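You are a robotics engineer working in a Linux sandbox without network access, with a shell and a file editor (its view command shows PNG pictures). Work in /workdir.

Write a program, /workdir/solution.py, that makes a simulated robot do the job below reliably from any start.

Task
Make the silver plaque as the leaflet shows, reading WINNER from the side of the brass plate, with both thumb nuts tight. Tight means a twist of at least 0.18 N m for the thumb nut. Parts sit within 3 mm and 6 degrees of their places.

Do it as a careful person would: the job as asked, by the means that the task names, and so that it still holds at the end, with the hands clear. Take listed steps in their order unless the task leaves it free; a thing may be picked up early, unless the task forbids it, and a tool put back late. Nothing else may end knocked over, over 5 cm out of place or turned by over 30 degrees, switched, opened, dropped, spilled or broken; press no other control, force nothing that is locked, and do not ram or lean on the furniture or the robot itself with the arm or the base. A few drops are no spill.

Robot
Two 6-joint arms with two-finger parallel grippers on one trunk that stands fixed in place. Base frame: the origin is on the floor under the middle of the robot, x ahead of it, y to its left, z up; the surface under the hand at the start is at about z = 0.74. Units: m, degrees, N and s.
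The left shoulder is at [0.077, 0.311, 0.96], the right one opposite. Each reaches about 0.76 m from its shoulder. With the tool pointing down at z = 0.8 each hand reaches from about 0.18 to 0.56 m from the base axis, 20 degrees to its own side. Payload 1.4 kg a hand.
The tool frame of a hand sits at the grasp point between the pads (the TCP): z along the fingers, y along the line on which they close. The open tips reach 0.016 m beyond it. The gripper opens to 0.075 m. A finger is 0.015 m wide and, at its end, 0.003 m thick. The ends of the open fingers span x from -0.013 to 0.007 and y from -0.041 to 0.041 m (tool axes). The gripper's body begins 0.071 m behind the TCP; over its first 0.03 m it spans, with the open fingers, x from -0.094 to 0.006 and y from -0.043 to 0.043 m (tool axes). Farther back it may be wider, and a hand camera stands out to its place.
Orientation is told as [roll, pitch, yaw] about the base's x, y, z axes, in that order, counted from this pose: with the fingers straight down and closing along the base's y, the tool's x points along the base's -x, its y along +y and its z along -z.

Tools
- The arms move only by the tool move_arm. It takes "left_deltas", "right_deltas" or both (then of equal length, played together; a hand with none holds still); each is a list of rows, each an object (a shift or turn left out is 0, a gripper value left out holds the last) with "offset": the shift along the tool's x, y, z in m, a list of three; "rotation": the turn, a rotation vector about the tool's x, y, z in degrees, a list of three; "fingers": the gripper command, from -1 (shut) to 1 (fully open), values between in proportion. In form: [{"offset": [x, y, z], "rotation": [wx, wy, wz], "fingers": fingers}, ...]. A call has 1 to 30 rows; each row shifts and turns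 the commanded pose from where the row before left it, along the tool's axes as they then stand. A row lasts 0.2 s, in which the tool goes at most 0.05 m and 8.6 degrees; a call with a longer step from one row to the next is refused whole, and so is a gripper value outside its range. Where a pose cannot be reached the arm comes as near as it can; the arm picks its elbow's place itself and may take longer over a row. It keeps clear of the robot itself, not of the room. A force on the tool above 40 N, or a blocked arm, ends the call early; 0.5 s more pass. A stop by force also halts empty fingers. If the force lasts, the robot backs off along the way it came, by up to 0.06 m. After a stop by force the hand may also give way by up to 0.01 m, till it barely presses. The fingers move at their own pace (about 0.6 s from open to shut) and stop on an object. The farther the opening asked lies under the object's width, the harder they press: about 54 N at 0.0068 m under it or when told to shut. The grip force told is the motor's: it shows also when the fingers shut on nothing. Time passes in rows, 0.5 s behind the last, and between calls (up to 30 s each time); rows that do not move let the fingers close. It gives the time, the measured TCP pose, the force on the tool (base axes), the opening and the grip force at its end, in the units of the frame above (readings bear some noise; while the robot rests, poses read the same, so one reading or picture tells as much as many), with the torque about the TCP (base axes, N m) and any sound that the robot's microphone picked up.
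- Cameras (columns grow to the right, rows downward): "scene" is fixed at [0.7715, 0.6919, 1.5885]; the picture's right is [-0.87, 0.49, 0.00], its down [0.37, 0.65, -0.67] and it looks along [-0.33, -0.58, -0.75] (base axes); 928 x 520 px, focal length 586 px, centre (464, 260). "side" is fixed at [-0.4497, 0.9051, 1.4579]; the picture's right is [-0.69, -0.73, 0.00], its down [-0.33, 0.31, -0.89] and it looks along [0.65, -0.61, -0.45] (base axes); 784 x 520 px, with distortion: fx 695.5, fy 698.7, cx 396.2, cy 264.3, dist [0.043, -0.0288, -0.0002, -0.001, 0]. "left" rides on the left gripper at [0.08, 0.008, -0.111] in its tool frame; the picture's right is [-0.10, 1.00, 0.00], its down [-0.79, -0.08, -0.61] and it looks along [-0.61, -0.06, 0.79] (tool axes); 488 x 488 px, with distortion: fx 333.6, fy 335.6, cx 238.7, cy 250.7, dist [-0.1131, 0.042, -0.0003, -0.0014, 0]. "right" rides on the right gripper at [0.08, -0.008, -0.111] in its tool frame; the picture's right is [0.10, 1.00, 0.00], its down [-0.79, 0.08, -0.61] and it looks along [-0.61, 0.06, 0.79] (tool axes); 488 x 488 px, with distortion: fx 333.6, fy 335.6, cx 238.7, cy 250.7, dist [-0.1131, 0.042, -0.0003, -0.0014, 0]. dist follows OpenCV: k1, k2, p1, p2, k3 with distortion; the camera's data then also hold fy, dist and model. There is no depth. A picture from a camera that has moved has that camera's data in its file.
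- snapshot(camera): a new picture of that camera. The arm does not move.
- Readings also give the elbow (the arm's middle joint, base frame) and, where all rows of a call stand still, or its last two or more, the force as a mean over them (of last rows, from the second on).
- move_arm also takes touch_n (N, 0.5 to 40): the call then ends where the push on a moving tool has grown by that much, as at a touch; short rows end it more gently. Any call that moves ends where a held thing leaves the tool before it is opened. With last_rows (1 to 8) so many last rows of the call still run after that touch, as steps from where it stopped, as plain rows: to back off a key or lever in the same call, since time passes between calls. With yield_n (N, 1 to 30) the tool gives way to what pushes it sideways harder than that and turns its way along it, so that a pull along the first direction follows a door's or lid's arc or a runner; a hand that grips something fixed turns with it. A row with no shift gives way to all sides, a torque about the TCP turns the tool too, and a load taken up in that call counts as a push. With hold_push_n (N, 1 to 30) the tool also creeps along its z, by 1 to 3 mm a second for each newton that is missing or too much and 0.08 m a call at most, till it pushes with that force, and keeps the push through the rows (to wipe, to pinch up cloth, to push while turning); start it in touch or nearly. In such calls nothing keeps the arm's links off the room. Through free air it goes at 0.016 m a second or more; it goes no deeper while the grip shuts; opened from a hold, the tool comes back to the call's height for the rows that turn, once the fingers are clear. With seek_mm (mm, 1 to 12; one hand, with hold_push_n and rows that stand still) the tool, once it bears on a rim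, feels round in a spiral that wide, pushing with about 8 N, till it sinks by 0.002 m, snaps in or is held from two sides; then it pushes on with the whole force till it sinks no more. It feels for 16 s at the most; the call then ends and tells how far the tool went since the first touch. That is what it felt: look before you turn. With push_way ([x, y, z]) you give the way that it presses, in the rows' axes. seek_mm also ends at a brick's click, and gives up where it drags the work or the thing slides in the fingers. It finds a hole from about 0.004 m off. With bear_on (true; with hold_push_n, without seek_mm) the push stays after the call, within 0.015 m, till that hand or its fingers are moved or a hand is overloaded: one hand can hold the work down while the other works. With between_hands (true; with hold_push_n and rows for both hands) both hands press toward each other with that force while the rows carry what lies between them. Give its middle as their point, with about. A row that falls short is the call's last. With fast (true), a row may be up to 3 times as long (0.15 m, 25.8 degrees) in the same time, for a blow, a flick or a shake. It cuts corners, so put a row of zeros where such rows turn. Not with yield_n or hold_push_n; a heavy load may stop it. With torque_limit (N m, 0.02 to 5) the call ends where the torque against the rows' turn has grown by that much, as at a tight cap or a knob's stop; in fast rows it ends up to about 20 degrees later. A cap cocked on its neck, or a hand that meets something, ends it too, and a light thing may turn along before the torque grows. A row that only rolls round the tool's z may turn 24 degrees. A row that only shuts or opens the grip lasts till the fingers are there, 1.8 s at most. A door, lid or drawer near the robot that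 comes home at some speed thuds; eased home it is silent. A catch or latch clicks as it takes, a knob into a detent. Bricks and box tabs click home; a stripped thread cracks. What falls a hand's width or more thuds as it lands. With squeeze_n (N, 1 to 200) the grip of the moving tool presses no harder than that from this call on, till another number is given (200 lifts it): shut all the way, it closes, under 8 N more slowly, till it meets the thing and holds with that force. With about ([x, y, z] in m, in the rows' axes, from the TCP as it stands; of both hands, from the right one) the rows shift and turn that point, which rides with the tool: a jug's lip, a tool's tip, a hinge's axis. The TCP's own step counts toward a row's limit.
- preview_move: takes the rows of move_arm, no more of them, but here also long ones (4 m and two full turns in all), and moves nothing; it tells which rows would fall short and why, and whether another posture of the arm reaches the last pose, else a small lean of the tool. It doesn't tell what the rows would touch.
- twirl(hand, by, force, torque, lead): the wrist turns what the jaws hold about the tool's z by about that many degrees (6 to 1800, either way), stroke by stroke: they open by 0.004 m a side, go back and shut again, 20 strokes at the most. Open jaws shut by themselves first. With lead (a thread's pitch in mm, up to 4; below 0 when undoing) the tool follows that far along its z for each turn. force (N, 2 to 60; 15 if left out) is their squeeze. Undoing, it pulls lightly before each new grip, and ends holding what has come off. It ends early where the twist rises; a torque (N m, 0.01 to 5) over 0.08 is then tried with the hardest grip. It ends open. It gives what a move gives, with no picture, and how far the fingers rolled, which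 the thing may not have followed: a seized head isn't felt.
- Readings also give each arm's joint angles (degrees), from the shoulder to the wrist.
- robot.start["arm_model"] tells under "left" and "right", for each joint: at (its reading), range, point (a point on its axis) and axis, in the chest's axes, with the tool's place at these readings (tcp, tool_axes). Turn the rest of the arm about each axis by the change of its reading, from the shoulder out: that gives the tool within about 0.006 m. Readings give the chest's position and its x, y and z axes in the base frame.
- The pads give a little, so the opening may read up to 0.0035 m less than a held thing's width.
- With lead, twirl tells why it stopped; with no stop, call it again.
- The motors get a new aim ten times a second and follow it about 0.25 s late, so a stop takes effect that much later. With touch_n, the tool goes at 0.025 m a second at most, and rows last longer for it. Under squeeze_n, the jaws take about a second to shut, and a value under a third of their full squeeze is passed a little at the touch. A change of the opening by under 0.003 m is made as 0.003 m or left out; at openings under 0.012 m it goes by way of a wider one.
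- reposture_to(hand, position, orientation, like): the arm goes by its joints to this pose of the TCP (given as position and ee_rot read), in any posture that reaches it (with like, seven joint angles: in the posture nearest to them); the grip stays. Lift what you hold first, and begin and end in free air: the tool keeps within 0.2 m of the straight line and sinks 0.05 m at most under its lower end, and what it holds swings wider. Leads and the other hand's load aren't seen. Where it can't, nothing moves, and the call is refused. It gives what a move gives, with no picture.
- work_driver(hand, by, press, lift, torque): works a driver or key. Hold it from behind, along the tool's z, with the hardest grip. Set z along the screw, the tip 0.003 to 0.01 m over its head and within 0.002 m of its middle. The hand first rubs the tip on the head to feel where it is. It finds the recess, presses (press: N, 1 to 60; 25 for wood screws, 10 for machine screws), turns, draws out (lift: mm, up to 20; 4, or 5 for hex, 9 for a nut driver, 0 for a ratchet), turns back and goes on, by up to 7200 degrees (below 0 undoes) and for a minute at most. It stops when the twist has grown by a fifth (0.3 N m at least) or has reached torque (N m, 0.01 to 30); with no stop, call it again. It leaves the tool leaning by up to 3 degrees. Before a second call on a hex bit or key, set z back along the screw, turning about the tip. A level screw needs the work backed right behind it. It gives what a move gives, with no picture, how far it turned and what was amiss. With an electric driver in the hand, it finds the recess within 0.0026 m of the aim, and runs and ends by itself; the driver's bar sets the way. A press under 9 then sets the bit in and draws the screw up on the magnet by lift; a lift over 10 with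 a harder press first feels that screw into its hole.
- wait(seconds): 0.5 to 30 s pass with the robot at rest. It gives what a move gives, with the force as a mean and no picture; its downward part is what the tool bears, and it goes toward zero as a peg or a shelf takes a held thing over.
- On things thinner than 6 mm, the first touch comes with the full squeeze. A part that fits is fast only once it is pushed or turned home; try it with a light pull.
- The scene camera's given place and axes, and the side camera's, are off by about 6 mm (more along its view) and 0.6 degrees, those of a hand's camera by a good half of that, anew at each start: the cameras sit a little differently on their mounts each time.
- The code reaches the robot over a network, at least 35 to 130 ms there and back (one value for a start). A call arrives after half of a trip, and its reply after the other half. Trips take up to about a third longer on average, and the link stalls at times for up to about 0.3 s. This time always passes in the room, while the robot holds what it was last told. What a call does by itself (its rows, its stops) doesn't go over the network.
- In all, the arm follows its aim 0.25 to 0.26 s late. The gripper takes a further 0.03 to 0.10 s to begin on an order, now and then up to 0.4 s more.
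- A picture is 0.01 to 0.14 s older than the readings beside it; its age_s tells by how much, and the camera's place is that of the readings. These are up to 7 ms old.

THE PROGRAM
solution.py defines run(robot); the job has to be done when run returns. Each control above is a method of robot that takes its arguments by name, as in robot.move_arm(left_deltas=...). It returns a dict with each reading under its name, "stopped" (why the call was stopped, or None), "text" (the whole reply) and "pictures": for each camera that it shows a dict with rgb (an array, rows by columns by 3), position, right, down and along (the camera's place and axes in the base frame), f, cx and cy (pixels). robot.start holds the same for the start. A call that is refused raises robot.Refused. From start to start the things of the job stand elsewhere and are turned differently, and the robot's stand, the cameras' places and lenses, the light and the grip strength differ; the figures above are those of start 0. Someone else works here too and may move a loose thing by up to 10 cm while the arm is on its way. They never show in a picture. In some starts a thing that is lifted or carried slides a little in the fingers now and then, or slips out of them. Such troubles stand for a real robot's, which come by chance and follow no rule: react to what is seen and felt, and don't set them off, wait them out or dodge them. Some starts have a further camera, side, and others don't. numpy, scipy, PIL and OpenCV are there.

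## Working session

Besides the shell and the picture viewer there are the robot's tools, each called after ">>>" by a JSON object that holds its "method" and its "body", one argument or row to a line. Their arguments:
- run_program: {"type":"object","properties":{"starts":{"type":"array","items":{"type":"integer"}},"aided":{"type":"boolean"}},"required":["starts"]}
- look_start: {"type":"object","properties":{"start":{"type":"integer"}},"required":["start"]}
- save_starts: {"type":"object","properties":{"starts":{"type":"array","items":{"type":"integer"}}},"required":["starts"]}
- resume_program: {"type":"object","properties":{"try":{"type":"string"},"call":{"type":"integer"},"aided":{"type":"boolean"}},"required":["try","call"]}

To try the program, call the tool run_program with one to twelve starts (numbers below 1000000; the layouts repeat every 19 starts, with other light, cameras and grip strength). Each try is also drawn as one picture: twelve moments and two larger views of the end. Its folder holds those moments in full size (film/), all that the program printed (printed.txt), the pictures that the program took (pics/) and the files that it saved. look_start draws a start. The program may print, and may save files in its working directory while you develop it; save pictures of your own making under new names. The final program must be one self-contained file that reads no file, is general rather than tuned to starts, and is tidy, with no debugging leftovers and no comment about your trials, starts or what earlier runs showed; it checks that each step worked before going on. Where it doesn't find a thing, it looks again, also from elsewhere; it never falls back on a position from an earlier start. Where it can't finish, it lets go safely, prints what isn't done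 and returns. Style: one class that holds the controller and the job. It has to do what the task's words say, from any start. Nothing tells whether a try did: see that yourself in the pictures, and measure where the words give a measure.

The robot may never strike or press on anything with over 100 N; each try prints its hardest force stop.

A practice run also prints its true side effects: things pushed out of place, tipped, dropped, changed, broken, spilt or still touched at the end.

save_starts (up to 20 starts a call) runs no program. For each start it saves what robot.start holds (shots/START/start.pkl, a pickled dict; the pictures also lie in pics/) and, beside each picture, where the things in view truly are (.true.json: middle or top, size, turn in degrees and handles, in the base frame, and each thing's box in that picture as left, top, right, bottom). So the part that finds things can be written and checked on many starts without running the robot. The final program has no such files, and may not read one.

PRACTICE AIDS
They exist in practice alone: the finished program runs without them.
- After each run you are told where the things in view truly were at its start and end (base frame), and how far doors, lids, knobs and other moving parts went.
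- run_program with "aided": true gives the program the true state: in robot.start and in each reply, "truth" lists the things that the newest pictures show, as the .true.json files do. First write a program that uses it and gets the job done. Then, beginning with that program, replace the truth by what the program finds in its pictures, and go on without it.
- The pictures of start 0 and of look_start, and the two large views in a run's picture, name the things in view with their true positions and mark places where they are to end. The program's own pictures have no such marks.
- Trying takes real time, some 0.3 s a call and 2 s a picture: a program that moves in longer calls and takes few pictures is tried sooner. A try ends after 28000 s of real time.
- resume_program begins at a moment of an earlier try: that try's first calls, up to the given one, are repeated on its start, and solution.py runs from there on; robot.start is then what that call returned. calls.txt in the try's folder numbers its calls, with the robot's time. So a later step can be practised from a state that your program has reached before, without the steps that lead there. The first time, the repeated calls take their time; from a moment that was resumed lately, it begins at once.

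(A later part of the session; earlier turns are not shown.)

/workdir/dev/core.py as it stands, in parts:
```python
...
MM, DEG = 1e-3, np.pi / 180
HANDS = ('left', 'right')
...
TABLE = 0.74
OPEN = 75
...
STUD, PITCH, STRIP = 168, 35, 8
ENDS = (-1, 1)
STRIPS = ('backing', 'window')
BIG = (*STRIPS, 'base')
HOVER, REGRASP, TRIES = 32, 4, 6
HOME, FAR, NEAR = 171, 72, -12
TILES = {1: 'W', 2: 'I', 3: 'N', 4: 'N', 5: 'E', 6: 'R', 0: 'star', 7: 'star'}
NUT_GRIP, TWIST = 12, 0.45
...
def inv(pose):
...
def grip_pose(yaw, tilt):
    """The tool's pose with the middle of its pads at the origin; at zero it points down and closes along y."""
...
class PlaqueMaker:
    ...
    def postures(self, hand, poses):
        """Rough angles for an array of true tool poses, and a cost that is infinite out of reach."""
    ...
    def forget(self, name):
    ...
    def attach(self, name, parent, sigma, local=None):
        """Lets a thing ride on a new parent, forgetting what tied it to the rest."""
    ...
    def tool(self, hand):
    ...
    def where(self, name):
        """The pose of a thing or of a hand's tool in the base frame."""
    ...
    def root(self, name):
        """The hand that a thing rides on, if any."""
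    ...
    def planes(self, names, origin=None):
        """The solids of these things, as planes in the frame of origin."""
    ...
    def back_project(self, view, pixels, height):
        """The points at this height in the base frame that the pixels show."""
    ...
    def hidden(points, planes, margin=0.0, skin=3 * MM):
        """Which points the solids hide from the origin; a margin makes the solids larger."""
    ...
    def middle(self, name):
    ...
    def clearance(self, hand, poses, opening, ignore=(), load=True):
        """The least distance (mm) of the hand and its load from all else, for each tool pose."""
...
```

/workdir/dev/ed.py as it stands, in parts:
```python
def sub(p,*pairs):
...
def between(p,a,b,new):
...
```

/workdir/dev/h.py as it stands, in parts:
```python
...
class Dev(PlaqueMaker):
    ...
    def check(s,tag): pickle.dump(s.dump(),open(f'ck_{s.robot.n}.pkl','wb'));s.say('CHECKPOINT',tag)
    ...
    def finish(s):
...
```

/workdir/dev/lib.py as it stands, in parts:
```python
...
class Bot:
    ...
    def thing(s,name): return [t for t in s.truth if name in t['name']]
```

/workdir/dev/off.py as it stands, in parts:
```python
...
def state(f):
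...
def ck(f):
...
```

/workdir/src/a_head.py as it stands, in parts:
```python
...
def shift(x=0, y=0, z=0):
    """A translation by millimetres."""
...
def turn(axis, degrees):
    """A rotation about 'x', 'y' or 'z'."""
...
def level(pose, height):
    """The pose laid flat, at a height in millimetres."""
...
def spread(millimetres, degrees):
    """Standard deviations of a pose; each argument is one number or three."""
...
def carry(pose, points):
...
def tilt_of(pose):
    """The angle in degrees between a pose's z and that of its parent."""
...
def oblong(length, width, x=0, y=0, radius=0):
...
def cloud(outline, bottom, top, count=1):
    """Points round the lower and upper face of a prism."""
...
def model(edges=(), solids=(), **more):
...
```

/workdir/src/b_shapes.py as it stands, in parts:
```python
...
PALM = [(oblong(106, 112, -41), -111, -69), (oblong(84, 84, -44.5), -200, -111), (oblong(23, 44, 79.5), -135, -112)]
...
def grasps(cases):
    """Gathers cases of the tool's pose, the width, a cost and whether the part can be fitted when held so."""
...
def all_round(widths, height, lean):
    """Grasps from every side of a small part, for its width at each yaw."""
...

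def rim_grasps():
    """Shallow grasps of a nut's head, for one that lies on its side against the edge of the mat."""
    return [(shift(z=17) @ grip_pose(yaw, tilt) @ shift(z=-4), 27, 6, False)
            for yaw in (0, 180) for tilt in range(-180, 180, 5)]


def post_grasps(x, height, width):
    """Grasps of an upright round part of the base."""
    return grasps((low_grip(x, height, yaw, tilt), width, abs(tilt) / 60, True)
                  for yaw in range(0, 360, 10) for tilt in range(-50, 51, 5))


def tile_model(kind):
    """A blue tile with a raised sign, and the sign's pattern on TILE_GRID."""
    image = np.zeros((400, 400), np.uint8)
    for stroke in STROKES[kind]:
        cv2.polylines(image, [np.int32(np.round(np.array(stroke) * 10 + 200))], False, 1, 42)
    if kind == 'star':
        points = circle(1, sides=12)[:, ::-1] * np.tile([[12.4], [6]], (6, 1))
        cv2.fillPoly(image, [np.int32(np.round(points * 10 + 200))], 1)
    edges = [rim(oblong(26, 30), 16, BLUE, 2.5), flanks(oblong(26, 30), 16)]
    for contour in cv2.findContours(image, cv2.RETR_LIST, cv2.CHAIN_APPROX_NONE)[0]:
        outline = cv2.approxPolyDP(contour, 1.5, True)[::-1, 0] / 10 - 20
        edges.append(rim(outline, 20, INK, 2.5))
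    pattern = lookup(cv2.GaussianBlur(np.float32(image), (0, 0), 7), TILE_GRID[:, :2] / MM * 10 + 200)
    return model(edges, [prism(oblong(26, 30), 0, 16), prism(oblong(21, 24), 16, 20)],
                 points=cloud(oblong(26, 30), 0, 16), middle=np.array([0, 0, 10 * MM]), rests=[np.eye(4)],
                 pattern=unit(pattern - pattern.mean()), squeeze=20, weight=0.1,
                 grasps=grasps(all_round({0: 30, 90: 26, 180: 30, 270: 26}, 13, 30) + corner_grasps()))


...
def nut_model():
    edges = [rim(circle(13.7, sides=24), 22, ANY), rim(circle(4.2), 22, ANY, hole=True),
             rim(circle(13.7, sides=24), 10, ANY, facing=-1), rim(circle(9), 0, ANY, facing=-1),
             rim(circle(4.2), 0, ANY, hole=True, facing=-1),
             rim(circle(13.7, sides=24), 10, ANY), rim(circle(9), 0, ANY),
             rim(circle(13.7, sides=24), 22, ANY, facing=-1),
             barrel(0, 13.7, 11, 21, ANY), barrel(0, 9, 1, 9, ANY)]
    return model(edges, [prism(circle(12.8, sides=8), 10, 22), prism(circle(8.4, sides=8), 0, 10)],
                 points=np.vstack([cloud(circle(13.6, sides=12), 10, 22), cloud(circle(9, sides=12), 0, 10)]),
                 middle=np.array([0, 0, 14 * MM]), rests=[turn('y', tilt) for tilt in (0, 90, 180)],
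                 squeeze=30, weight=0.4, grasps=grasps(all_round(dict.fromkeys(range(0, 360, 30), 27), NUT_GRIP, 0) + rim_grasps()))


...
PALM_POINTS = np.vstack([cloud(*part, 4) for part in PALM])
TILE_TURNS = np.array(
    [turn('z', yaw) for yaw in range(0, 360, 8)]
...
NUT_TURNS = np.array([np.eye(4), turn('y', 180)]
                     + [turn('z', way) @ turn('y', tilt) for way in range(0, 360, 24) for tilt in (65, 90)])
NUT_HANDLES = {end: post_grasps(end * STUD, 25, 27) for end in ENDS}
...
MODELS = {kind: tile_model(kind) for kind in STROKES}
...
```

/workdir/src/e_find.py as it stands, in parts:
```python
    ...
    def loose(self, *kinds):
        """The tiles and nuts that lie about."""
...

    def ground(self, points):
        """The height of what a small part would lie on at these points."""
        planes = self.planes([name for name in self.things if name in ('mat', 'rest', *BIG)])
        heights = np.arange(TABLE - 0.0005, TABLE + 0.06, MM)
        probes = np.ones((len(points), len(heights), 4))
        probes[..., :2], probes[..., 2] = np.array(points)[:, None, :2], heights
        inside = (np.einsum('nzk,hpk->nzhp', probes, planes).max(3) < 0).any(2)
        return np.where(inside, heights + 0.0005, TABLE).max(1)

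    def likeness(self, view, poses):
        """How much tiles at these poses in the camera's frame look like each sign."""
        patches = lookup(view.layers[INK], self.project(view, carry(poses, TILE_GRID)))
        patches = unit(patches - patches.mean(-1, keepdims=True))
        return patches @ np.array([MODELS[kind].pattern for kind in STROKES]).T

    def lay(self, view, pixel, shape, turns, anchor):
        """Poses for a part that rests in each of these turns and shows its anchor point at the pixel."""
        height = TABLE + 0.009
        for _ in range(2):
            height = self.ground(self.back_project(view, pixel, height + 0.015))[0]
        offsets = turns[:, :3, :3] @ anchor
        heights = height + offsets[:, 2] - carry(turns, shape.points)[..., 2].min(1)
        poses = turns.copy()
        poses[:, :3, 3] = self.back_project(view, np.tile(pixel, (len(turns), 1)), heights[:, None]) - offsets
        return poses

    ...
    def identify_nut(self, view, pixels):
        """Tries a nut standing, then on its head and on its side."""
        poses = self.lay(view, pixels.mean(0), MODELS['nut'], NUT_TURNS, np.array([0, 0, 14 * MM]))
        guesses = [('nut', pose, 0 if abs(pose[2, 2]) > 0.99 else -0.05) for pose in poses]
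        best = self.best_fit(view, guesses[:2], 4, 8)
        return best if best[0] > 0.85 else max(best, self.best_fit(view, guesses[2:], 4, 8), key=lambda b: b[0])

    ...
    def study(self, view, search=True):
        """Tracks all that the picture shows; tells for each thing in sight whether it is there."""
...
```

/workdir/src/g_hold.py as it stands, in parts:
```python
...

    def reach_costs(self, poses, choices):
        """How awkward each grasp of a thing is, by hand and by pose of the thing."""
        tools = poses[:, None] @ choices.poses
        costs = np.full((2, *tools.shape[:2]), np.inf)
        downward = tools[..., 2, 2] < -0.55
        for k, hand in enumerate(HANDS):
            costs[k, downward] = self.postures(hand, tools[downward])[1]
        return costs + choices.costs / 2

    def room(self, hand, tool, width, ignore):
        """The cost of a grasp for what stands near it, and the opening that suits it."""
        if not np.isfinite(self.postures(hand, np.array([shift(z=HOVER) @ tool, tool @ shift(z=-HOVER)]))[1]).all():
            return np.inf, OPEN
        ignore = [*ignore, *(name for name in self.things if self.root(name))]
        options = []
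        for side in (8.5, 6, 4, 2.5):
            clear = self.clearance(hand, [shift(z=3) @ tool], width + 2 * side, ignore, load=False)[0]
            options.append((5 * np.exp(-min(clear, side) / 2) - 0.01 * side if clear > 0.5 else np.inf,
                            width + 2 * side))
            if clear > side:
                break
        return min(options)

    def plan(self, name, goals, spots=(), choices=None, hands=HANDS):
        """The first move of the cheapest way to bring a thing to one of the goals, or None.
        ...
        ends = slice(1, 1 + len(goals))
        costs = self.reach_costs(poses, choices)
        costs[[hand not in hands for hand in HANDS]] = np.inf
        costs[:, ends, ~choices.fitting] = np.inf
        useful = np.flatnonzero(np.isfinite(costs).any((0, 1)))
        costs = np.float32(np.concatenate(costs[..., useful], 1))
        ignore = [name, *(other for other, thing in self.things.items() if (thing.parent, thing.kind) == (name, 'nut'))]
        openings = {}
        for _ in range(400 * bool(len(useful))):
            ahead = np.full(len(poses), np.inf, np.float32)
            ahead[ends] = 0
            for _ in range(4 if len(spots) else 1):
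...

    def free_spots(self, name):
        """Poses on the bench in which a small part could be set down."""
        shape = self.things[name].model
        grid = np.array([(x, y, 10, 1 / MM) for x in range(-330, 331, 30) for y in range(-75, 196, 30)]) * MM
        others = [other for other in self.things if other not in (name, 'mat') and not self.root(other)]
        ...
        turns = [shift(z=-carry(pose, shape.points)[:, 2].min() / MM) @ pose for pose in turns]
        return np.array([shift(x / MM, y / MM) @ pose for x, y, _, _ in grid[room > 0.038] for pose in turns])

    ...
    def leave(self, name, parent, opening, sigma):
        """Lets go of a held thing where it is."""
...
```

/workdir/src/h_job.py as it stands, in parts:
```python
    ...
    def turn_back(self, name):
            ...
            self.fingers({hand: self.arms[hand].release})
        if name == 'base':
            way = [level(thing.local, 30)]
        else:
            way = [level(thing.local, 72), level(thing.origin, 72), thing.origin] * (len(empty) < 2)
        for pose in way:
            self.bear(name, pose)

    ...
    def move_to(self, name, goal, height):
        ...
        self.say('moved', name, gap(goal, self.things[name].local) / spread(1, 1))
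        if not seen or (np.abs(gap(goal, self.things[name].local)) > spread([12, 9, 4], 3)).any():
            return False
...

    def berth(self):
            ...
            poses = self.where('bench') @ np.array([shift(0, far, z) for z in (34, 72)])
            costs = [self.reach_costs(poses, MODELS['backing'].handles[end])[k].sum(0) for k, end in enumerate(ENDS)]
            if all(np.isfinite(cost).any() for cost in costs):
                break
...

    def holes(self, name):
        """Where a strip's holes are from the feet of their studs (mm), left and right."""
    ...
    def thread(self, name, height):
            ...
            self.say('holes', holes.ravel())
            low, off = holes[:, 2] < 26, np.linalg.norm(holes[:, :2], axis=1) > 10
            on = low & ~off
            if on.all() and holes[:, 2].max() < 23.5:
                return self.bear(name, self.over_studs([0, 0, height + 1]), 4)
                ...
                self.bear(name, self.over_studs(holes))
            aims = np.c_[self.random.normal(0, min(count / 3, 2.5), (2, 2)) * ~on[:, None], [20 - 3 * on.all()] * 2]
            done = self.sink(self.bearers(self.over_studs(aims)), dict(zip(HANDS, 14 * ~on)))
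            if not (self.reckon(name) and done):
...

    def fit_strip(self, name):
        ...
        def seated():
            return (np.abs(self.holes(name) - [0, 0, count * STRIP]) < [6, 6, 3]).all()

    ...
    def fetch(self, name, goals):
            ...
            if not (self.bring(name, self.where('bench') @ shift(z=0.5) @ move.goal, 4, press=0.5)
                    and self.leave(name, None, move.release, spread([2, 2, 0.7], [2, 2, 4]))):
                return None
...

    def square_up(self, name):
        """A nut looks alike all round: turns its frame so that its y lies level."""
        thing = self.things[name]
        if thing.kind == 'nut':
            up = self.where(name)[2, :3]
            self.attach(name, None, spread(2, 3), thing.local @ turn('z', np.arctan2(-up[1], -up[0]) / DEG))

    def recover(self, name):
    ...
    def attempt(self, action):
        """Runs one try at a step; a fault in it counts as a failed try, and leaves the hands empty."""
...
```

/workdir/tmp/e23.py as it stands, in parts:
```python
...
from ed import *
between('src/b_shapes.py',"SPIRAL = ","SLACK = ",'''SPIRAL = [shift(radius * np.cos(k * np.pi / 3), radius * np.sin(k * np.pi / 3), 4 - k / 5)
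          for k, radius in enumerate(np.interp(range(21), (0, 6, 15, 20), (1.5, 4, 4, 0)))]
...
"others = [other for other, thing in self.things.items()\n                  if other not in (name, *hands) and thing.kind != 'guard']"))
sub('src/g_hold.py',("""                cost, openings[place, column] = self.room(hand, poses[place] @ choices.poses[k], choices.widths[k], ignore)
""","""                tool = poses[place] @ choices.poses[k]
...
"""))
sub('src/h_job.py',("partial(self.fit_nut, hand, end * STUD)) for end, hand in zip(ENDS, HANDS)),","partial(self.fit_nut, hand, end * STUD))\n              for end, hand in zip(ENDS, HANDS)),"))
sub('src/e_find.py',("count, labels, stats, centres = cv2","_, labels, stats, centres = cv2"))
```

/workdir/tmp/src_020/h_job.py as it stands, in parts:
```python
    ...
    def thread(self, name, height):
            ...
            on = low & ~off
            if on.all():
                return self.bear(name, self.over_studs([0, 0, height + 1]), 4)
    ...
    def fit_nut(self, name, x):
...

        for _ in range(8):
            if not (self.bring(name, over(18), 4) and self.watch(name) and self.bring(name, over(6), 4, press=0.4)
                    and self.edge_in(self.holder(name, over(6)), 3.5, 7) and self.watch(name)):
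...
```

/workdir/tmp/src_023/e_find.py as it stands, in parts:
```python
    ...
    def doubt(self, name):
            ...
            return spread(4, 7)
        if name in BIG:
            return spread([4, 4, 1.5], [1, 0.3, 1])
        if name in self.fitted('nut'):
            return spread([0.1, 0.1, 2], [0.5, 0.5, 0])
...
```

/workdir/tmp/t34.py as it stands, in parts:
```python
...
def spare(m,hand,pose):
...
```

View /workdir/tmp/m.png

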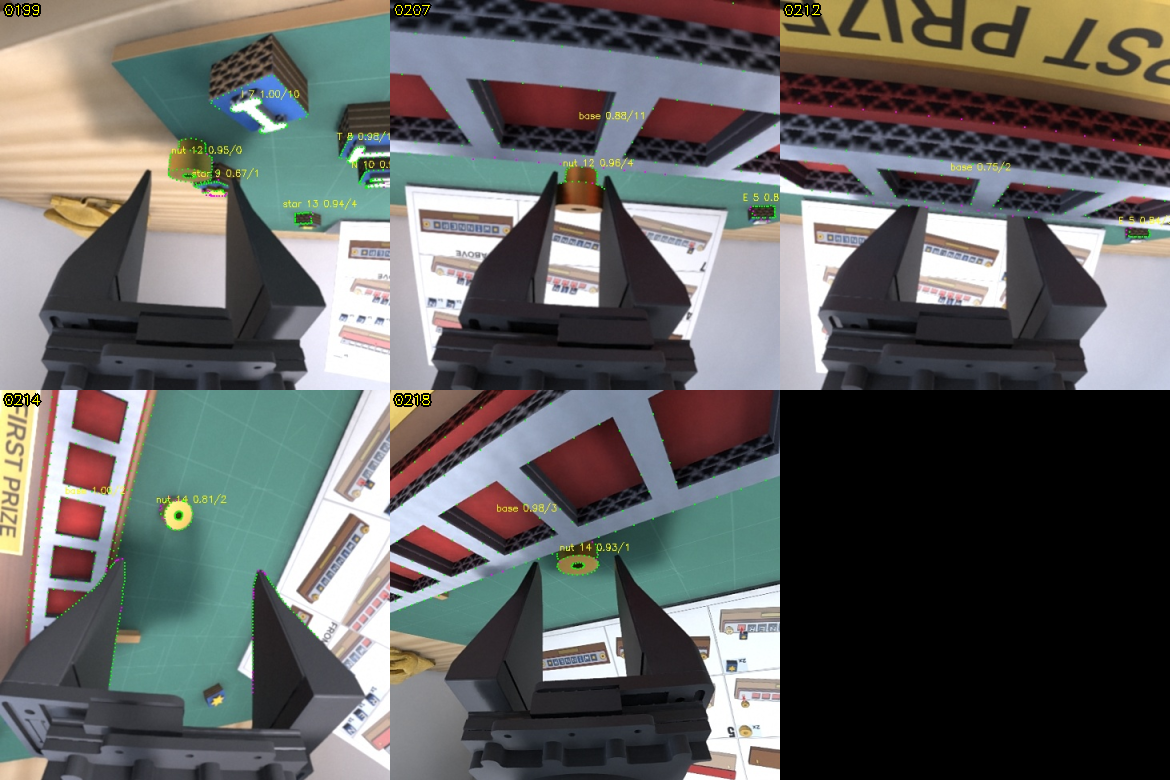

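```bash
cd /workdir; grep -l "held thing left" runs/*/say.txt runs/*/printed.txt 2>/dev/null | xargs -I{} sh -c 'grep -B1 -A1 "held thing left" {} | cut -c1-150 | sed "s|^|{} |"' | head -30; grep -h "RECOVER\|TURN BACK" runs/02[0-3]*/say.txt | cut -c1-100 | head -40
```

```text
runs/020_start5/say.txt [365 t=517 r=772]    twist 0.22 turned 7.7 [0.01, -0.06, 0.05] [-2.3, 0.8, 0.2] 26.0
runs/020_start5/say.txt [367 t=518 r=780] STOPPED stopped in row 7 (left hand): the held thing left the tool; the commanded pose is now the measured one
runs/020_start5/say.txt [371 t=526 r=784] stroke 15 [ 0.   0.   3.7  9.6 -0.2] seen True nut [-167.     0.4   16.8   -0.5   -0.3] base [  4.  -17.    0.6]
runs/020_start5/say.txt --
runs/020_start5/say.txt [390 t=542 r=815]    twist 0.18 turned 19.9 [-0.04, 0.17, 0.08] [4.9, 0.1, -0.9] 26.2
runs/020_start5/say.txt [392 t=544 r=823] STOPPED stopped in row 9 (left hand): the held thing left the tool; the commanded pose is now the measured one
runs/020_start5/say.txt [396 t=551 r=827] stroke 15 [ 0.   0.  -6.3 12.1  3.1] seen True nut [-167.     0.5   16.6   -0.4   -0.3] base [  1.3 -21.4   1.6]
runs/020_start5/say.txt --
runs/020_start5/say.txt [627 t=875 r=1268] fetch nut 13 [ 419.4 -210.9  813.7] tilt 0 ('right', True, 0.0, np.float64(44.0))
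runs/020_start5/say.txt [636 t=886 r=1286] STOPPED stopped in row 10 (right hand): the held thing left the tool; the commanded pose is now the measured one
runs/020_start5/say.txt [637 t=890 r=1287] RECOVER nut 13 right 0.0
runs/020_start5/say.txt --
runs/020_start5/say.txt [646 t=904 r=1301] fetch nut 15 [ 381.6 -217.5  808. ] tilt 26 ('right', True, 0.1, np.float64(44.0))
runs/020_start5/say.txt [655 t=917 r=1319] STOPPED stopped in row 15 (right hand): the held thing left the tool; the commanded pose is now the measured one
runs/020_start5/say.txt [656 t=922 r=1320] RECOVER nut 15 right 0.0
runs/023_start102/say.txt [119 t=186 r=194] CHECKPOINT fitting the window strip
runs/023_start102/say.txt [129 t=200 r=216] STOPPED stopped in row 8 (left hand): the held thing left the tool; the commanded pose is now the measured one
runs/023_start102/say.txt [131 t=204 r=220] TURN BACK base ['left']
runs/026_start122/say.txt [168 t=241 r=312] fetch nut 6 [695.7 377.3 754.1] tilt 65 ('left', False, 14.5, np.float64(32.0))
runs/026_start122/say.txt [181 t=264 r=339] STOPPED stopped in row 4 (left hand): the held thing left the tool; the commanded pose is now the measured one
runs/026_start122/say.txt [182 t=266 r=339] RECOVER nut 6 left 0.0
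runs/018_start27/printed.txt [315 t=580 real=737]   seen True True nut [-166.9    0.2   16.6   -0.6    0.1] base [  5.1 -16.   34.3   0.6  -0.3   0.2] miss 2.1
runs/018_start27/printed.txt 316 move_arm STOPPED stopped in row 28 (left hand): the held thing left the tool; the commanded pose is now the measured one | time: 589.0 left_positi
runs/018_start27/printed.txt [317 t=590 real=752] stroke 29 False lag [-0.06, 0.02, -0.04, 0.02, -0.0, 0.04] at [-16.3  -1.    4.6   0.2  -2.2   1. ] w 0.0 0.1 [0.0, -0.01, -0.02]
runs/020_start5/printed.txt [196 t=244 r=379] TURN BACK window []
runs/020_start5/printed.txt 367 move_arm STOPPED stopped in row 7 (left hand): the held thing left the tool; the commanded pose is now the 
runs/020_start5/printed.txt 392 move_arm STOPPED stopped in row 9 (left hand): the held thing left the tool; the commanded pose is now the 
runs/020_start5/printed.txt [623 t=869 r=1262] RECOVER nut 11 None None
runs/020_start5/printed.txt 636 move_arm STOPPED stopped in row 10 (right hand): the held thing left the tool; the commanded pose is now th
runs/020_start5/printed.txt [637 t=890 r=1287] RECOVER nut 13 right 0.0
[176 t=208 r=297] TURN BACK backing []
[296 t=315 r=492] TURN BACK backing []
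[414 t=424 r=665] TURN BACK backing []
[532 t=534 r=854] TURN BACK backing []
[196 t=244 r=379] TURN BACK window []
[623 t=869 r=1262] RECOVER nut 11 None None
[637 t=890 r=1287] RECOVER nut 13 right 0.0
[644 t=901 r=1297] RECOVER nut 14 None None
[656 t=922 r=1320] RECOVER nut 15 right 0.0
[663 t=931 r=1328] RECOVER nut 17 None None
[345 t=667 r=960] RECOVER I 7 None None
[268 t=492 r=727] RECOVER nut 11 right 26.7
[414 t=798 r=1194] RECOVER I 8 right 28.6
[131 t=204 r=220] TURN BACK base ['left']
[431 t=798 r=1023] RECOVER I 6 None None
[436 t=810 r=1031] RECOVER I 13 None None
[454 t=842 r=1060] RECOVER I 14 None None
[512 t=951 r=1172] RECOVER E 5 None None
[514 t=955 r=1175] RECOVER E 16 None None
[516 t=958 r=1177] RECOVER E 17 None None
[518 t=961 r=1180] RECOVER E 18 None None
[520 t=964 r=1182] RECOVER E 19 None None
[522 t=966 r=1184] RECOVER E 20 None None
[213 t=324 r=400] TURN BACK window []
[579 t=984 r=1314] RECOVER R 6 None None
[627 t=1071 r=1394] RECOVER star 10 None None
[641 t=1098 r=1417] RECOVER star 12 None None
[247 t=442 r=575] RECOVER nut 12 None None
[250 t=452 r=583] RECOVER nut 13 None None
[252 t=454 r=586] RECOVER nut 14 None None
[254 t=456 r=589] RECOVER nut 15 None None
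[623 t=1014 r=1319] RECOVER I 9 None None
[734 t=1211 r=1568] RECOVER E 5 left 29.0
[376 t=716 r=968] RECOVER I 8 None None
```

```bash
cd /workdir; python - <<'E'
import sys;sys.path.insert(0,'dev')
from ed import *
between('src/b_shapes.py','def rim_grasps():','def post_grasps(','''def nut_grasps():
    """Grasps from every side of a nut; from its side, it is held more safely the deeper it sits between the pads."""
    cases = []
    for pose, width, cost, fitting in all_round(dict.fromkeys(range(0, 360, 30), 27), NUT_GRIP, 0):
        sideways = abs(pose[2, 2]) < 0.8
        cases.append((pose, width, cost + 3 * sideways, fitting))
        cases += [(shift(z=3) @ pose @ shift(z=depth), width, cost + 2 - depth / 2, False)
                  for depth in (2, 4) if sideways]
    return grasps(cases)


''')
sub('src/b_shapes.py',("grasps=grasps(all_round(dict.fromkeys(range(0, 360, 30), 27), NUT_GRIP, 0) + rim_grasps()))","grasps=nut_grasps())"),
("""                     + [turn('z', way) @ turn('y', tilt) for way in range(0, 360, 24) for tilt in (65, 90)])""",
"""                     + [turn('z', way) @ turn('y', tilt) for tilt in (20, 45, 65, 90, 115, 140, 160)
                        for way in range(0, 360, 24 if 30 < tilt < 150 else 45)])"""))
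sub('src/e_find.py',("""        if name == 'base':
            return spread([4, 4, 0.1], [0.05, 0.02, 1])
        if name in STRIPS:
            return spread([4, 4, 1.5], [1, 0.3, 1])
""","""        if name in BIG:
            return spread([4, 4, 0.1], [0.05, 0.02, 1])
"""),("Tries a nut standing, then on its head and on its side.","Tries a nut standing on either end, then leaning and lying."))
sub('src/h_job.py',("spread([12, 9, 4], 3)","spread([12, 9, 6], 4)"),("< [6, 6, 3]).all()","< [7, 7, 6]).all()"),
("holes[:, 2] < 26,","holes[:, 2] < 23,"),("if on.all() and holes[:, 2].max() < 23.5:","if on.all():"),("[20 - 3 * on.all()] * 2]","[19, 19]]"),("dict(zip(HANDS, 14 * ~on))","dict(zip(HANDS, 15 * ~on))"),
("""                    and self.leave(name, None, move.release, spread([2, 2, 0.7], [2, 2, 4]))):""","""                    and self.leave(name, None, move.release, spread([2, 2, 0.7], [2, 2, 4])) is not False):"""))
sub('src/g_hold.py',('''        """The cost of a grasp for what stands near it, and the opening that suits it."""''','''        """The cost of a grasp for what stands near it or blocks the view, and the opening that suits it."""'''),
("""        options = []
        for side""","""        eye = shift(z=-HOVER) @ self.things[f'{hand} camera'].local
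        blind = self.hidden(inv(eye)[None, :3, 3], self.planes(set(self.things) - set(ignore)) @ tool @ eye)[0]
        options = []
        for side"""),
("""            options.append((5 * np.exp(-min(clear, side) / 2) - 0.01 * side if clear > 0.5 else np.inf,
                            width + 2 * side))""","""            cost = 5 * np.exp(-min(clear, side) / 2) - 0.01 * side + 8 * blind
            options.append((cost if clear > 0.5 else np.inf, width + 2 * side))"""))
E
sh dev/build.sh; cat > tmp/t47.py <<'E'
import sys;sys.path.insert(0,'dev');sys.path.insert(0,'tmp')
from world import *
from t34 import spare
def show(m,name,x):
    goals=np.array([shift(x,0,16)@turn('z',y) for y in range(0,360,30)])
    for _ in range(6):
        m.square_up(name);t=time.time()
        move=m.plan(name,m.where('base')@goals)
        if move is None or move.cost>REGRASP+2:
            spots=m.free_spots(name);move=m.plan(name,m.where('base')@goals,m.where('bench')@spots)
        if move is None: print('none');return
        T=m.where(name)@move.grasp
        print(move.hand,'cost %.1f'%move.cost,move.opening,'centre in tool',carry(inv(move.grasp),np.array([[0,0,.016]]))[0]/MM,'axis',inv(move.grasp)[:3,2],'world tilt %.0f roll %.0f'%(180-tilt_of(T),np.degrees(np.arcsin(T[2,1]))),'spare %.0f'%spare(m,move.hand,T),'%.1fs'%(time.time()-t))
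        if move.final: return
        m.attach(name,None,spread(1,1),m.where('bench')@spots[move.place-len(goals)])
m,v=state('runs/026_start122/dbg/0176.pkl');show(m,'nut 6',-STUD);print();show(m,'nut 12',-STUD);print()
m,v=state('runs/026_start122/dbg/0339.pkl');m.study(v);show(m,m.loose('nut')[0],STUD);print()
m=ck('runs/026_start112/ck_79.pkl')
for n in STRIPS: m.forget(n)
b=m.things['base'];b.kind='base 2';b.model=MODELS['base 2'];b.local=shift(0,NEAR,34);print(m.where('nut 5')[:3,2]);show(m,'nut 5',-STUD)
E
python tmp/t47.py
```

```text
none

none

none

[-0.09  0.9   0.43]
none
```

```bash
cd /workdir; sed -n '/def room/,/return min/p' src/g_hold.py; python - <<'E'
import sys;sys.path.insert(0,'dev')
from world import *
m,v=state('runs/026_start122/dbg/0176.pkl');n='nut 12';m.square_up(n)
G=m.things[n].model.grasps;print(G.poses.shape,G.fitting.sum(),G.fitting.dtype)
E
```

```text
    def room(self, hand, tool, width, ignore):
        """The cost of a grasp for what stands near it or blocks the view, and the opening that suits it."""
        if not np.isfinite(self.postures(hand, np.array([shift(z=HOVER) @ tool, tool @ shift(z=-HOVER)]))[1]).all():
            return np.inf, OPEN
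        ignore = [*ignore, *(name for name in self.things if self.root(name))]
        eye = shift(z=-HOVER) @ self.things[f'{hand} camera'].local
        blind = self.hidden(inv(eye)[None, :3, 3], self.planes(set(self.things) - set(ignore)) @ tool @ eye)[0]
        options = []
        for side in (8.5, 6, 4, 2.5):
            clear = self.clearance(hand, [shift(z=3) @ tool], width + 2 * side, ignore, load=False)[0]
            cost = 5 * np.exp(-min(clear, side) / 2) - 0.01 * side + 8 * blind
            options.append((cost if clear > 0.5 else np.inf, width + 2 * side))
            if clear > side:
                break
        return min(options)
(1200, 4, 4) 12 bool
```

```bash
cd /workdir; python - <<'E'
import sys;sys.path.insert(0,'dev')
from world import *
m,v=state('runs/026_start122/dbg/0176.pkl');n='nut 12';m.square_up(n)
print(m.things['base'].kind,m.things['base'].local[:3,3])
room=m.room;c=[]
def r(*a):
    o=room(*a);c.append(o[0]);return o
m.room=r
goals=np.array([shift(STUD,0,16)@turn('z',y) for y in range(0,360,30)])
print(m.plan(n,m.where('base')@goals),len(c),np.round(c[:30],1));c.clear()
goals=np.array([shift(-STUD,0,16)@turn('z',y) for y in range(0,360,30)])
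print(m.plan(n,m.where('base')@goals,m.where('bench')@m.free_spots(n)),len(c),np.round(c[::20],1))
E
```

```text
base 2 [-0.   -0.01  0.03]
namespace(hand='right', grasp=array([[-1.  ,  0.  ,  0.  , -0.  ],
       [ 0.  ,  1.  ,  0.  ,  0.  ],
       [ 0.  ,  0.  , -1.  ,  0.02],
       [ 0.  ,  0.  ,  0.  ,  1.  ]]), cost=np.float32(0.12403783), width=np.int64(27), place=np.int64(7), final=np.True_, opening=np.float64(44.0), release=np.float64(44.0)) 4 [ 0.1 -0.  -0.  -0. ]
None 744 [ 0.1  0.   0.   0.   inf  inf  0.   inf  0.1  inf  inf  inf  inf  inf  inf -0.   inf  inf  inf  inf  inf  0.   8.4  inf  inf  inf  inf  inf  inf  inf  inf  inf  0.   inf  inf  inf  inf
  inf]
```

```bash
cd /workdir; python - <<'E'
import sys;sys.path.insert(0,'dev')
from world import *
from collections import Counter
m,v=state('runs/026_start122/dbg/0176.pkl');n='nut 12';m.square_up(n)
room=m.room;c=Counter()
def r(hand,tool,width,ignore):
    o=room(hand,tool,width,ignore)
    if np.isinf(o[0]):
        if not np.isfinite(m.postures(hand,np.array([shift(z=HOVER)@tool,tool@shift(z=-HOVER)]))[1]).all(): c['hover']+=1
        else:
            for x in m.things:
                if x!=n and not m.root(x) and len(m.things[x].model.solids) and m.clearance(hand,[shift(z=3)@tool],width+5,set(m.things)-{x},load=False)[0]<.5: c[x]+=1
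    else: c['ok' if o[0]<3 else 'dear']+=1
    return o
m.room=r
goals=np.array([shift(-STUD,0,16)@turn('z',y) for y in range(0,360,30)])
S=m.free_spots(n);t=time.time()
print(m.plan(n,m.where('base')@goals,m.where('bench')@S),c,len(S),time.time()-t)
E
```

```text
None Counter({'base': 581, 'ok': 138, 'rest': 64, 'mat': 60, 'dear': 25}) 2112 13.263113260269165
```

```bash
cd /workdir; sed -i 's/range(400 \* bool(len(useful)))/range(4000 * bool(len(useful)))/' src/g_hold.py; sh dev/build.sh; timeout 550 python tmp/t47.py
```

```text
left cost 16.1 32.0 centre in tool [-4.  0.  9.] axis [-1. -0. -0.] world tilt 38 roll -27 spare 30 22.5s
left cost 5.7 44.0 centre in tool [-3.71  0.    6.29] axis [-0.71  0.   -0.71] world tilt 45 roll 0 spare 66 1.7s
left cost 0.1 44.0 centre in tool [-3.  0.  7.] axis [ 0.  0. -1.] world tilt 0 roll -0 spare 129 0.0s

none

left cost 34.8 35 centre in tool [ 0.28  0.   13.29] axis [0.82 0.   0.57] world tilt 48 roll 14 spare 33 36.9s
left cost 27.6 44.0 centre in tool [ 0.28 -0.   13.29] axis [0.82 0.   0.57] world tilt 55 roll 0 spare 218 47.8s
left cost 18.1 44.0 centre in tool [-3.71  0.    6.29] axis [-0.71  0.   -0.71] world tilt 45 roll 0 spare 65 26.3s
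left cost 12.6 44.0 centre in tool [-5.    0.    7.54] axis [-0.5   0.   -0.87] world tilt 30 roll -0 spare 223 11.5s
right cost 7.0 44.0 centre in tool [-5.    0.    7.54] axis [-0.5   0.   -0.87] world tilt 30 roll -0 spare 12 1.8s
right cost 1.1 44.0 centre in tool [-3.  0.  7.] axis [ 0. -0. -1.] world tilt 0 roll 0 spare 21 0.0s

[-0.09  0.9   0.43]
none
```

```bash
cd /workdir; python - <<'E'
import sys;sys.path.insert(0,'dev')
from ed import *
between('src/e_find.py','    def ground(self, points):','    def likeness(','''    def relief(self, points, names):
        """The height of the highest of these things over each point."""
        heights = np.full(len(points), TABLE)
        for planes in self.planes(names):
            slope = planes[:, 2] + 1e-12
            crossing = -(points[:, :2] @ planes[:, :2].T + planes[:, 3]) / slope
            top, bottom = crossing[:, slope > 0].min(1), crossing[:, slope < 0].max(1)
            heights = np.where(top > bottom, np.maximum(heights, top), heights)
        return heights

''')
sub('src/e_find.py',("""        height = TABLE + 0.009
        for _ in range(2):
            height = self.ground(self.back_project(view, pixel, height + 0.015))[0]
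""","""        height, ground = TABLE + 0.009, [name for name in self.things if name in ('mat', 'rest', *BIG)]
        for _ in range(2):
            height = self.relief(self.back_project(view, pixel, height + 0.015), ground)[0]
"""))
between('src/g_hold.py','    def reach_costs(','    def free_spots(','''    def reach_costs(self, tools):
        """How awkward the tool's poses are for each hand."""
        costs = np.full((2, *tools.shape[:-2]), np.inf)
        downward = tools[..., 2, 2] < -0.55
        for k, hand in enumerate(HANDS):
            costs[k, downward] = self.postures(hand, tools[downward])[1]
        return costs

    def crowding(self, tools, ignore):
        """A quick, lenient cost of the tool's poses for what lies under the hand or blocks its camera's view."""
        cell = 5 * MM
        grid = np.mgrid[0:200, -160:160] * cell
        heights = self.relief(grid.reshape(2, -1).T, [name for name in self.things if name not in ignore])
        heights = cv2.erode(heights.reshape(grid.shape[1:]), np.ones((3, 3)))

        def depth(points):
            x, y, z = np.moveaxis(carry(tools, points), -1, 0)
            rows, columns = np.clip(np.int32(x / cell + 0.5), 0, 199), np.clip(np.int32(y / cell + 160.5), 0, 319)
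            return (heights[rows, columns] - z).max(-1) / MM

        return np.where(depth(HAND_CORNERS) > 3.5, np.inf, 8 * (depth(SIGHT_LINE) > 0))

    def room(self, hand, tool, width, ignore):
        """The cost of a grasp for what stands near it, and the opening that suits it."""
        if not np.isfinite(self.postures(hand, np.array([shift(z=HOVER) @ tool, tool @ shift(z=-HOVER)]))[1]).all():
            return np.inf, OPEN
        options = []
        for side in (8.5, 6, 4, 2.5):
            clear = self.clearance(hand, [shift(z=3) @ tool], width + 2 * side, ignore, load=False)[0]
            options.append((5 * np.exp(-min(clear, side) / 2) - 0.01 * side if clear > 0.5 else np.inf,
                            width + 2 * side))
            if clear > side:
                break
        return min(options)

    def plan(self, name, goals, spots=(), choices=None, hands=HANDS):
        """The first move of a cheap way to bring a thing to one of the goals, or None.

        The thing may be set down at spots on the way, to be taken anew or by the other hand.
        Only the grasps along the cheapest way are checked closely, again and again.
        """
        choices = choices or self.things[name].model.grasps
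        ignore = [name] + [other for other, thing in self.things.items()
                           if self.root(other) or (thing.parent, thing.kind) == (name, 'nut')]
        poses = np.array([self.where(name), *goals, *spots])
        tools, ends = poses[:, None] @ choices.poses, slice(1, 1 + len(goals))
        costs = self.reach_costs(tools) + choices.costs / 2
        costs[[hand not in hands for hand in HANDS]] = np.inf
        costs[:, ends, ~choices.fitting] = np.inf
        within = np.isfinite(costs).any(0)
        costs[:, within] += self.crowding(tools[within], ignore)
        useful = np.flatnonzero(np.isfinite(costs).any((0, 1)))
        costs, openings = np.float32(np.concatenate(costs[..., useful], 1)), {}
        for count in range(2000 * bool(len(useful))):
            way, total = cheapest_way(costs, ends)
            if not way:
                break
            for place, column in set(way) - set(openings):
                hand, k = HANDS[column // len(useful)], useful[column % len(useful)]
                cost, openings[place, column] = self.room(hand, tools[place, k], choices.widths[k], ignore)
                costs[place, column] += cost
            if sum(costs[case] for case in way) + REGRASP * (len(way) / 2 - 1) < total + 0.01 + count / 60:
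                place, column = way[1]
                k = useful[column % len(useful)]
                return SimpleNamespace(hand=HANDS[column // len(useful)], grasp=choices.poses[k], cost=total,
                                       width=choices.widths[k], place=place - 1, final=place < ends.stop,
                                       opening=openings[way[0]], release=openings[way[1]])
        return None

''')
sub('src/b_shapes.py',('''def tile_model(kind):''','''def cheapest_way(costs, ends):
    """The (place, grasp) at each pick and each set-down on the way from place 0 to one of the ends, and its cost."""
    ahead = np.full(len(costs), np.inf, np.float32)
    ahead[ends] = 0
    onward = costs[ends].min(0)
    for _ in range(4):
        ahead[ends.stop:] = REGRASP + (costs[ends.stop:] + onward).min(1)
        onward = (costs + ahead[:, None]).min(0)
    way, place, total = [], 0, (costs[0] + onward).min()
    while np.isfinite(total) and not ends.start <= place < ends.stop:
        grasp = (costs[place] + onward).argmin()
        way += [(place, grasp), ((costs[:, grasp] + ahead).argmin(), grasp)]
        place = way[-1][0]
    return way, total


def tile_model(kind):'''),
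("TILE_TURNS = np.array(","""HAND_CORNERS = np.vstack([cloud(oblong(10.5, 32, -2.25), 16, 16)[::2], cloud(*PALM[0], 2)[1::2], cloud(*PALM[2])[1::2]])
SIGHT_LINE = np.outer((0.1, 0.2, 0.35, 0.5), (80, 0, -111 - HOVER)) * MM
TILE_TURNS = np.array("""))
sub('src/h_job.py',("""            costs = [self.reach_costs(poses, MODELS['backing'].handles[end])[k].sum(0) for k, end in enumerate(ENDS)]
""","""            costs = [self.reach_costs(poses[:, None] @ MODELS['backing'].handles[end].poses)[k].sum(0)
                     for k, end in enumerate(ENDS)]
"""))
E
grep -n "ground(" src/*.py; sh dev/build.sh; timeout 550 python tmp/t47.py
```

```text
left cost 14.1 35 centre in tool [-2.02 -0.    8.83] axis [ 0.98 -0.   -0.17] world tilt 32 roll 27 spare 29 5.9s
left cost 5.7 44.0 centre in tool [-2.36  0.    6.23] axis [ 0.64 -0.   -0.77] world tilt 50 roll 0 spare 66 1.6s
left cost 0.1 44.0 centre in tool [-3.  0.  7.] axis [ 0.  0. -1.] world tilt 0 roll -0 spare 129 0.1s

none

left cost 34.8 35 centre in tool [ 0.28  0.   13.29] axis [0.82 0.   0.57] world tilt 48 roll 14 spare 33 6.8s
left cost 27.5 44.0 centre in tool [ 0.28 -0.   13.29] axis [0.82 0.   0.57] world tilt 55 roll 0 spare 218 5.3s
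left cost 18.1 44.0 centre in tool [-3.71  0.    6.29] axis [-0.71  0.   -0.71] world tilt 45 roll 0 spare 65 2.5s
left cost 12.5 44.0 centre in tool [-5.    0.    7.54] axis [-0.5   0.   -0.87] world tilt 30 roll -0 spare 223 1.8s
right cost 7.0 44.0 centre in tool [-5.    0.    7.54] axis [-0.5   0.   -0.87] world tilt 30 roll -0 spare 12 1.5s
right cost 1.2 44.0 centre in tool [-3.  0.  7.] axis [ 0. -0. -1.] world tilt 0 roll 0 spare 21 0.1s

[-0.09  0.9   0.43]
none
```

```bash
cd /workdir; cat > tmp/t48.py <<'E'
import sys;sys.path.insert(0,'dev')
from world import *
from collections import Counter
def why(m,n,x):
    m.square_up(n)
    room=m.room;c=Counter()
    def r(hand,tool,width,ignore):
        o=room(hand,tool,width,ignore);near='start' if np.linalg.norm(tool[:3,3]-m.middle(n))<.03 else 'spot'
        if np.isinf(o[0]):
            if not np.isfinite(m.postures(hand,np.array([shift(z=HOVER)@tool,tool@shift(z=-HOVER)]))[1]).all(): c[near,'hover']+=1
            else:
                for x in m.things:
                    if x!=n and not m.root(x) and len(m.things[x].model.solids) and m.clearance(hand,[shift(z=3)@tool],width+5,set(m.things)-{x},load=False)[0]<.5: c[near,x]+=1
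        else: c[near,'ok' if o[0]<3 else 'dear']+=1
        return o
    m.room=r
    goals=np.array([shift(x,0,16)@turn('z',y) for y in range(0,360,30)])
    S=m.free_spots(n);t=time.time()
    p=m.plan(n,m.where('base')@goals,m.where('bench')@S);print(p and p.cost,c,len(S),time.time()-t)
m,v=state('runs/026_start122/dbg/0176.pkl');why(m,'nut 12',-STUD)
m=ck('runs/026_start112/ck_79.pkl')
for n in STRIPS: m.forget(n)
b=m.things['base'];b.kind='base 2';b.model=MODELS['base 2'];b.local=shift(0,NEAR,34);print(m.middle('nut 5'),inv(m.where('bench'))@np.r_[m.middle('nut 5'),1]);why(m,'nut 5',-STUD)
E
python tmp/t48.py
```

```text
11.6424 Counter({('spot', 'ok'): 13, ('spot', 'base'): 7, ('start', 'ok'): 5}) 2112 1.7501335144042969
[0.66 0.49 0.75] [-0.37  0.25  0.    1.  ]
None Counter({('spot', 'ok'): 26, ('start', 'mat'): 19, ('spot', 'mat'): 18, ('spot', 'base'): 12, ('spot', 'rest'): 4, ('spot', 'L 2'): 3, ('start', 'R 4'): 3, ('spot', 'dear'): 2, ('spot', 'hover'): 2, ('spot', 'W 1'): 1}) 1920 1.621518850326538
```

```bash
cd /workdir; cat > tmp/t49.py <<'E'
import sys;sys.path.insert(0,'dev');sys.path.insert(0,'tmp')
from world import *
from t34 import spare
def front(m,n):
    m.square_up(n);print(n,m.middle(n)/MM,m.where(n)[:3,2]);rows=[]
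    for yaw in np.arange(0,360,7.5):
        for tilt in range(-180,180,10):
            T=m.where(n)@shift(z=15)@grip_pose(yaw,tilt)@shift(z=2)
            if T[2,2]<-.5 and np.isfinite(m.postures('left',T)[1]):
                rows.append((m.clearance('left',[T],33,[n])[0],spare(m,'left',T),yaw,tilt,180-tilt_of(T),np.degrees(np.arcsin(T[2,1]))))
    for r in sorted(rows,reverse=True)[:8]: print('  clear %.1f spare %.0f yaw %.1f tilt %d world %.0f roll %.0f'%r)
m,v=state('runs/026_start122/dbg/0176.pkl');front(m,'nut 6')
m=ck('runs/026_start112/ck_79.pkl');front(m,'nut 5')
E
python tmp/t49.py; python - <<'E'
import pickle
L=pickle.load(open('/workdir/tmp/layouts.pkl','rb'))
for s in (4,10):
    print(s,L[s][0],[(t['name'][-7:],[round(x*1e3) for x in t['centre']],t.get('yaw'),t.get('tilt')) for t in L[s][1] if any(k in t['name'] for k in('nut',))])
E
```

```text
nut 6 [695.27 377.51 755.91] [-0.02  0.91  0.42]
  clear 1.4 spare 18 yaw 150.0 tilt -60 world 27 roll 27
  clear 1.0 spare 26 yaw 150.0 tilt -70 world 28 roll 27
  clear 0.6 spare 29 yaw 150.0 tilt -80 world 32 roll 27
  clear 0.2 spare 19 yaw 330.0 tilt 80 world 32 roll -27
  clear 0.0 spare 43 yaw 142.5 tilt -60 world 33 roll 33
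  clear -0.3 spare 30 yaw 330.0 tilt 90 world 38 roll -27
  clear -0.4 spare 35 yaw 330.0 tilt 110 world 54 roll -27
  clear -0.5 spare 35 yaw 330.0 tilt 100 world 46 roll -27
nut 5 [658.8  490.31 751.86] [-0.09  0.9   0.43]
  clear -2.3 spare 10 yaw 157.5 tilt -80 world 26 roll 20
  clear -2.7 spare 17 yaw 150.0 tilt -60 world 27 roll 27
  clear -2.7 spare 6 yaw 337.5 tilt 90 world 34 roll -20
  clear -3.1 spare 31 yaw 150.0 tilt -70 world 28 roll 27
  clear -3.3 spare 12 yaw 157.5 tilt -90 world 34 roll 20
  clear -3.5 spare 38 yaw 150.0 tilt -80 world 32 roll 27
  clear -3.6 spare 15 yaw 337.5 tilt 100 world 42 roll -20
  clear -4.0 spare 19 yaw 330.0 tilt 80 world 32 roll -27
4 [0.572, 0.165] [('umb nut', [397, 540, 752], 44.0, 65), ('umb nut', [656, -147, 760], 140.0, 0)]
10 [0.572, 0.165] [('umb nut', [611, 403, 760], 143.0, 0), ('umb nut', [399, -237, 751], 67.0, 180)]
```

```bash
cd /workdir; python - <<'E'
import sys;sys.path.insert(0,'dev')
from ed import *
sub('src/h_job.py',('''        """A nut looks alike all round: turns its frame so that its y lies level."""''','''        """A nut looks alike all round: turns its frame so that its y lies level, and keeps it out of the table."""'''),
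("""            up = self.where(name)[2, :3]
            self.attach(name, None, spread(2, 3), thing.local @ turn('z', np.arctan2(-up[1], -up[0]) / DEG))
""","""            up, sunk = thing.local[2, :3], TABLE - carry(thing.local, thing.model.points)[:, 2].min()
            self.attach(name, None, spread(2, 3),
                        shift(z=max(sunk, 0) / MM) @ thing.local @ turn('z', np.arctan2(-up[1], -up[0]) / DEG))
"""))
sub('tmp/t47.py',("        if move.final: return\n","        if move.final: m.forget(name);return\n"),("'%.1fs'%(time.time()-t))","'%.1fs'%(time.time()-t),m.middle(name)/MM)"))
E
sh dev/build.sh; timeout 550 python tmp/t47.py
```

```text
left cost 14.1 35 centre in tool [-2.02 -0.    8.83] axis [ 0.98 -0.   -0.17] world tilt 32 roll 27 spare 29 6.1s [695.27 377.51 755.91]
left cost 5.7 44.0 centre in tool [-2.36  0.    6.23] axis [ 0.64 -0.   -0.77] world tilt 50 roll 0 spare 66 1.7s [647.75 279.79 763.06]
left cost 0.1 44.0 centre in tool [-3.  0.  7.] axis [ 0.  0. -1.] world tilt 0 roll -0 spare 129 0.1s [448.99 334.99 762.99]

right cost 11.6 44.0 centre in tool [-5.   -0.    7.54] axis [-0.5  -0.   -0.87] world tilt 30 roll -1 spare 190 1.5s [ 481.7  -346.29  762.84]
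left cost 5.7 44.0 centre in tool [-5.    0.    7.54] axis [-0.5   0.   -0.87] world tilt 30 roll -0 spare 16 1.4s [590.52   1.26 763.01]
left cost 0.1 44.0 centre in tool [-3.  0.  7.] axis [ 0.  0. -1.] world tilt 0 roll -0 spare 129 0.1s [448.99 334.99 762.99]

left cost 34.8 35 centre in tool [ 0.28  0.   13.29] axis [0.82 0.   0.57] world tilt 48 roll 14 spare 33 7.2s [716.86 399.09 751.63]
left cost 27.5 44.0 centre in tool [ 0.28 -0.   13.29] axis [0.82 0.   0.57] world tilt 55 roll 0 spare 218 5.7s [448.29 335.32 756.97]
left cost 18.1 44.0 centre in tool [-3.71  0.    6.29] axis [-0.71  0.   -0.71] world tilt 45 roll 0 spare 65 2.4s [448.64 349.32 763.05]
left cost 12.5 44.0 centre in tool [-5.    0.    7.54] axis [-0.5   0.   -0.87] world tilt 30 roll -0 spare 223 1.8s [448.29 335.32 762.97]
right cost 7.0 44.0 centre in tool [-5.    0.    7.54] axis [-0.5   0.   -0.87] world tilt 30 roll -0 spare 12 1.5s [590.03   1.69 763.  ]
right cost 1.2 44.0 centre in tool [-3.  0.  7.] axis [ 0. -0. -1.] world tilt 0 roll 0 spare 21 0.2s [ 582.56 -298.22  763.04]

[-0.09  0.9   0.43]
left cost 16.5 32.0 centre in tool [-3.98  0.    8.83] axis [-0.98  0.   -0.17] world tilt 32 roll -27 spare 19 13.9s [658.8  490.31 754.35]
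left cost 5.5 44.0 centre in tool [-3.71  0.    6.29] axis [-0.71  0.   -0.71] world tilt 45 roll 0 spare 193 1.6s [356.48 459.57 763.1 ]
left cost 0.0 44.0 centre in tool [-3. -0.  7.] axis [-0. -0. -1.] world tilt 0 roll 0 spare 113 0.1s [426.49 450.44 763.02]
```

```bash
cd /workdir; python - <<'E'
import sys;sys.path.insert(0,'dev')
from ed import *
sub('src/g_hold.py',("for x in range(-330, 331, 30) for y in range(-75, 196, 30)","for x in range(-338, 339, 26) for y in range(-80, 201, 25)"),("room > 0.038","room > 0.03"))
sub('src/h_job.py',("""        for _ in range(6):
            self.square_up(name)""","""        for _ in range(8):
            self.square_up(name)"""))
E
sh dev/build.sh; timeout 300 python tmp/t47.py | cut -c1-20,90-; timeout 280 python tmp/t39.py | tail -20
cat > solution.py <<'E'
import sys; sys.path.insert(0,'/workdir/dev')
from h import *
def run(robot):
    m=Dev(robot,3600,'/workdir/runs/026_start122/ck_168.pkl')
    acts=[partial(m.fit_part,'nut',-STUD,m.place_nut)]+[partial(m.fit_part,k,(w-3.5)*PITCH,m.place_tile) for w,k in TILES.items() if k in('E','star','R')]
    for a in acts:
        m.check('%s %s'%(a.args[0],any(m.attempt(a) for _ in range(4))))
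    m.finish()
E
```

```text
left cost 13.7 35 ce32 roll 27 spare 29 8.4s [695.27 377.51 755.91]
left cost 5.5 44.0 c 50 roll 0 spare 329 2.5s [430.2  343.47 763.07]
left cost 0.1 44.0 cpare 134 0.1s [443.53 317.12 762.99]

right cost 11.4 44.0lt 30 roll -1 spare 190 2.8s [ 481.7  -346.29  762.84]
left cost 5.7 39 cen0 roll -0 spare 20 2.2s [585.52   1.39 763.01]
left cost 0.1 44.0 cpare 134 0.1s [444.2  343.11 762.99]

left cost 30.7 35 ceroll 14 spare 33 11.2s [716.86 399.09 751.63]
left cost 27.6 44.0 t 45 roll 0 spare 183 20.6s [467.83 316.83 756.98]
left cost 18.1 44.0 t 40 roll 0 spare 144 8.9s [443.14 329.45 763.06]
left cost 11.1 44.0 t 30 roll -0 spare 170 2.8s [467.83 316.83 762.98]
right cost 5.7 44.0 t 30 roll -0 spare 16 2.1s [585.03   1.81 763.  ]
right cost 0.1 44.0 spare 100 0.1s [ 476.65 -333.59  763.05]

[-0.09  0.9   0.43]
left cost 16.4 32.0 t 32 roll -27 spare 19 26.0s [658.8  490.31 754.35]
left cost 5.5 44.0 c 45 roll 0 spare 189 2.8s [346.4  467.46 763.09]
left cost 0.1 44.0 care 68 0.4s [507.54 355.33 763.03]
```

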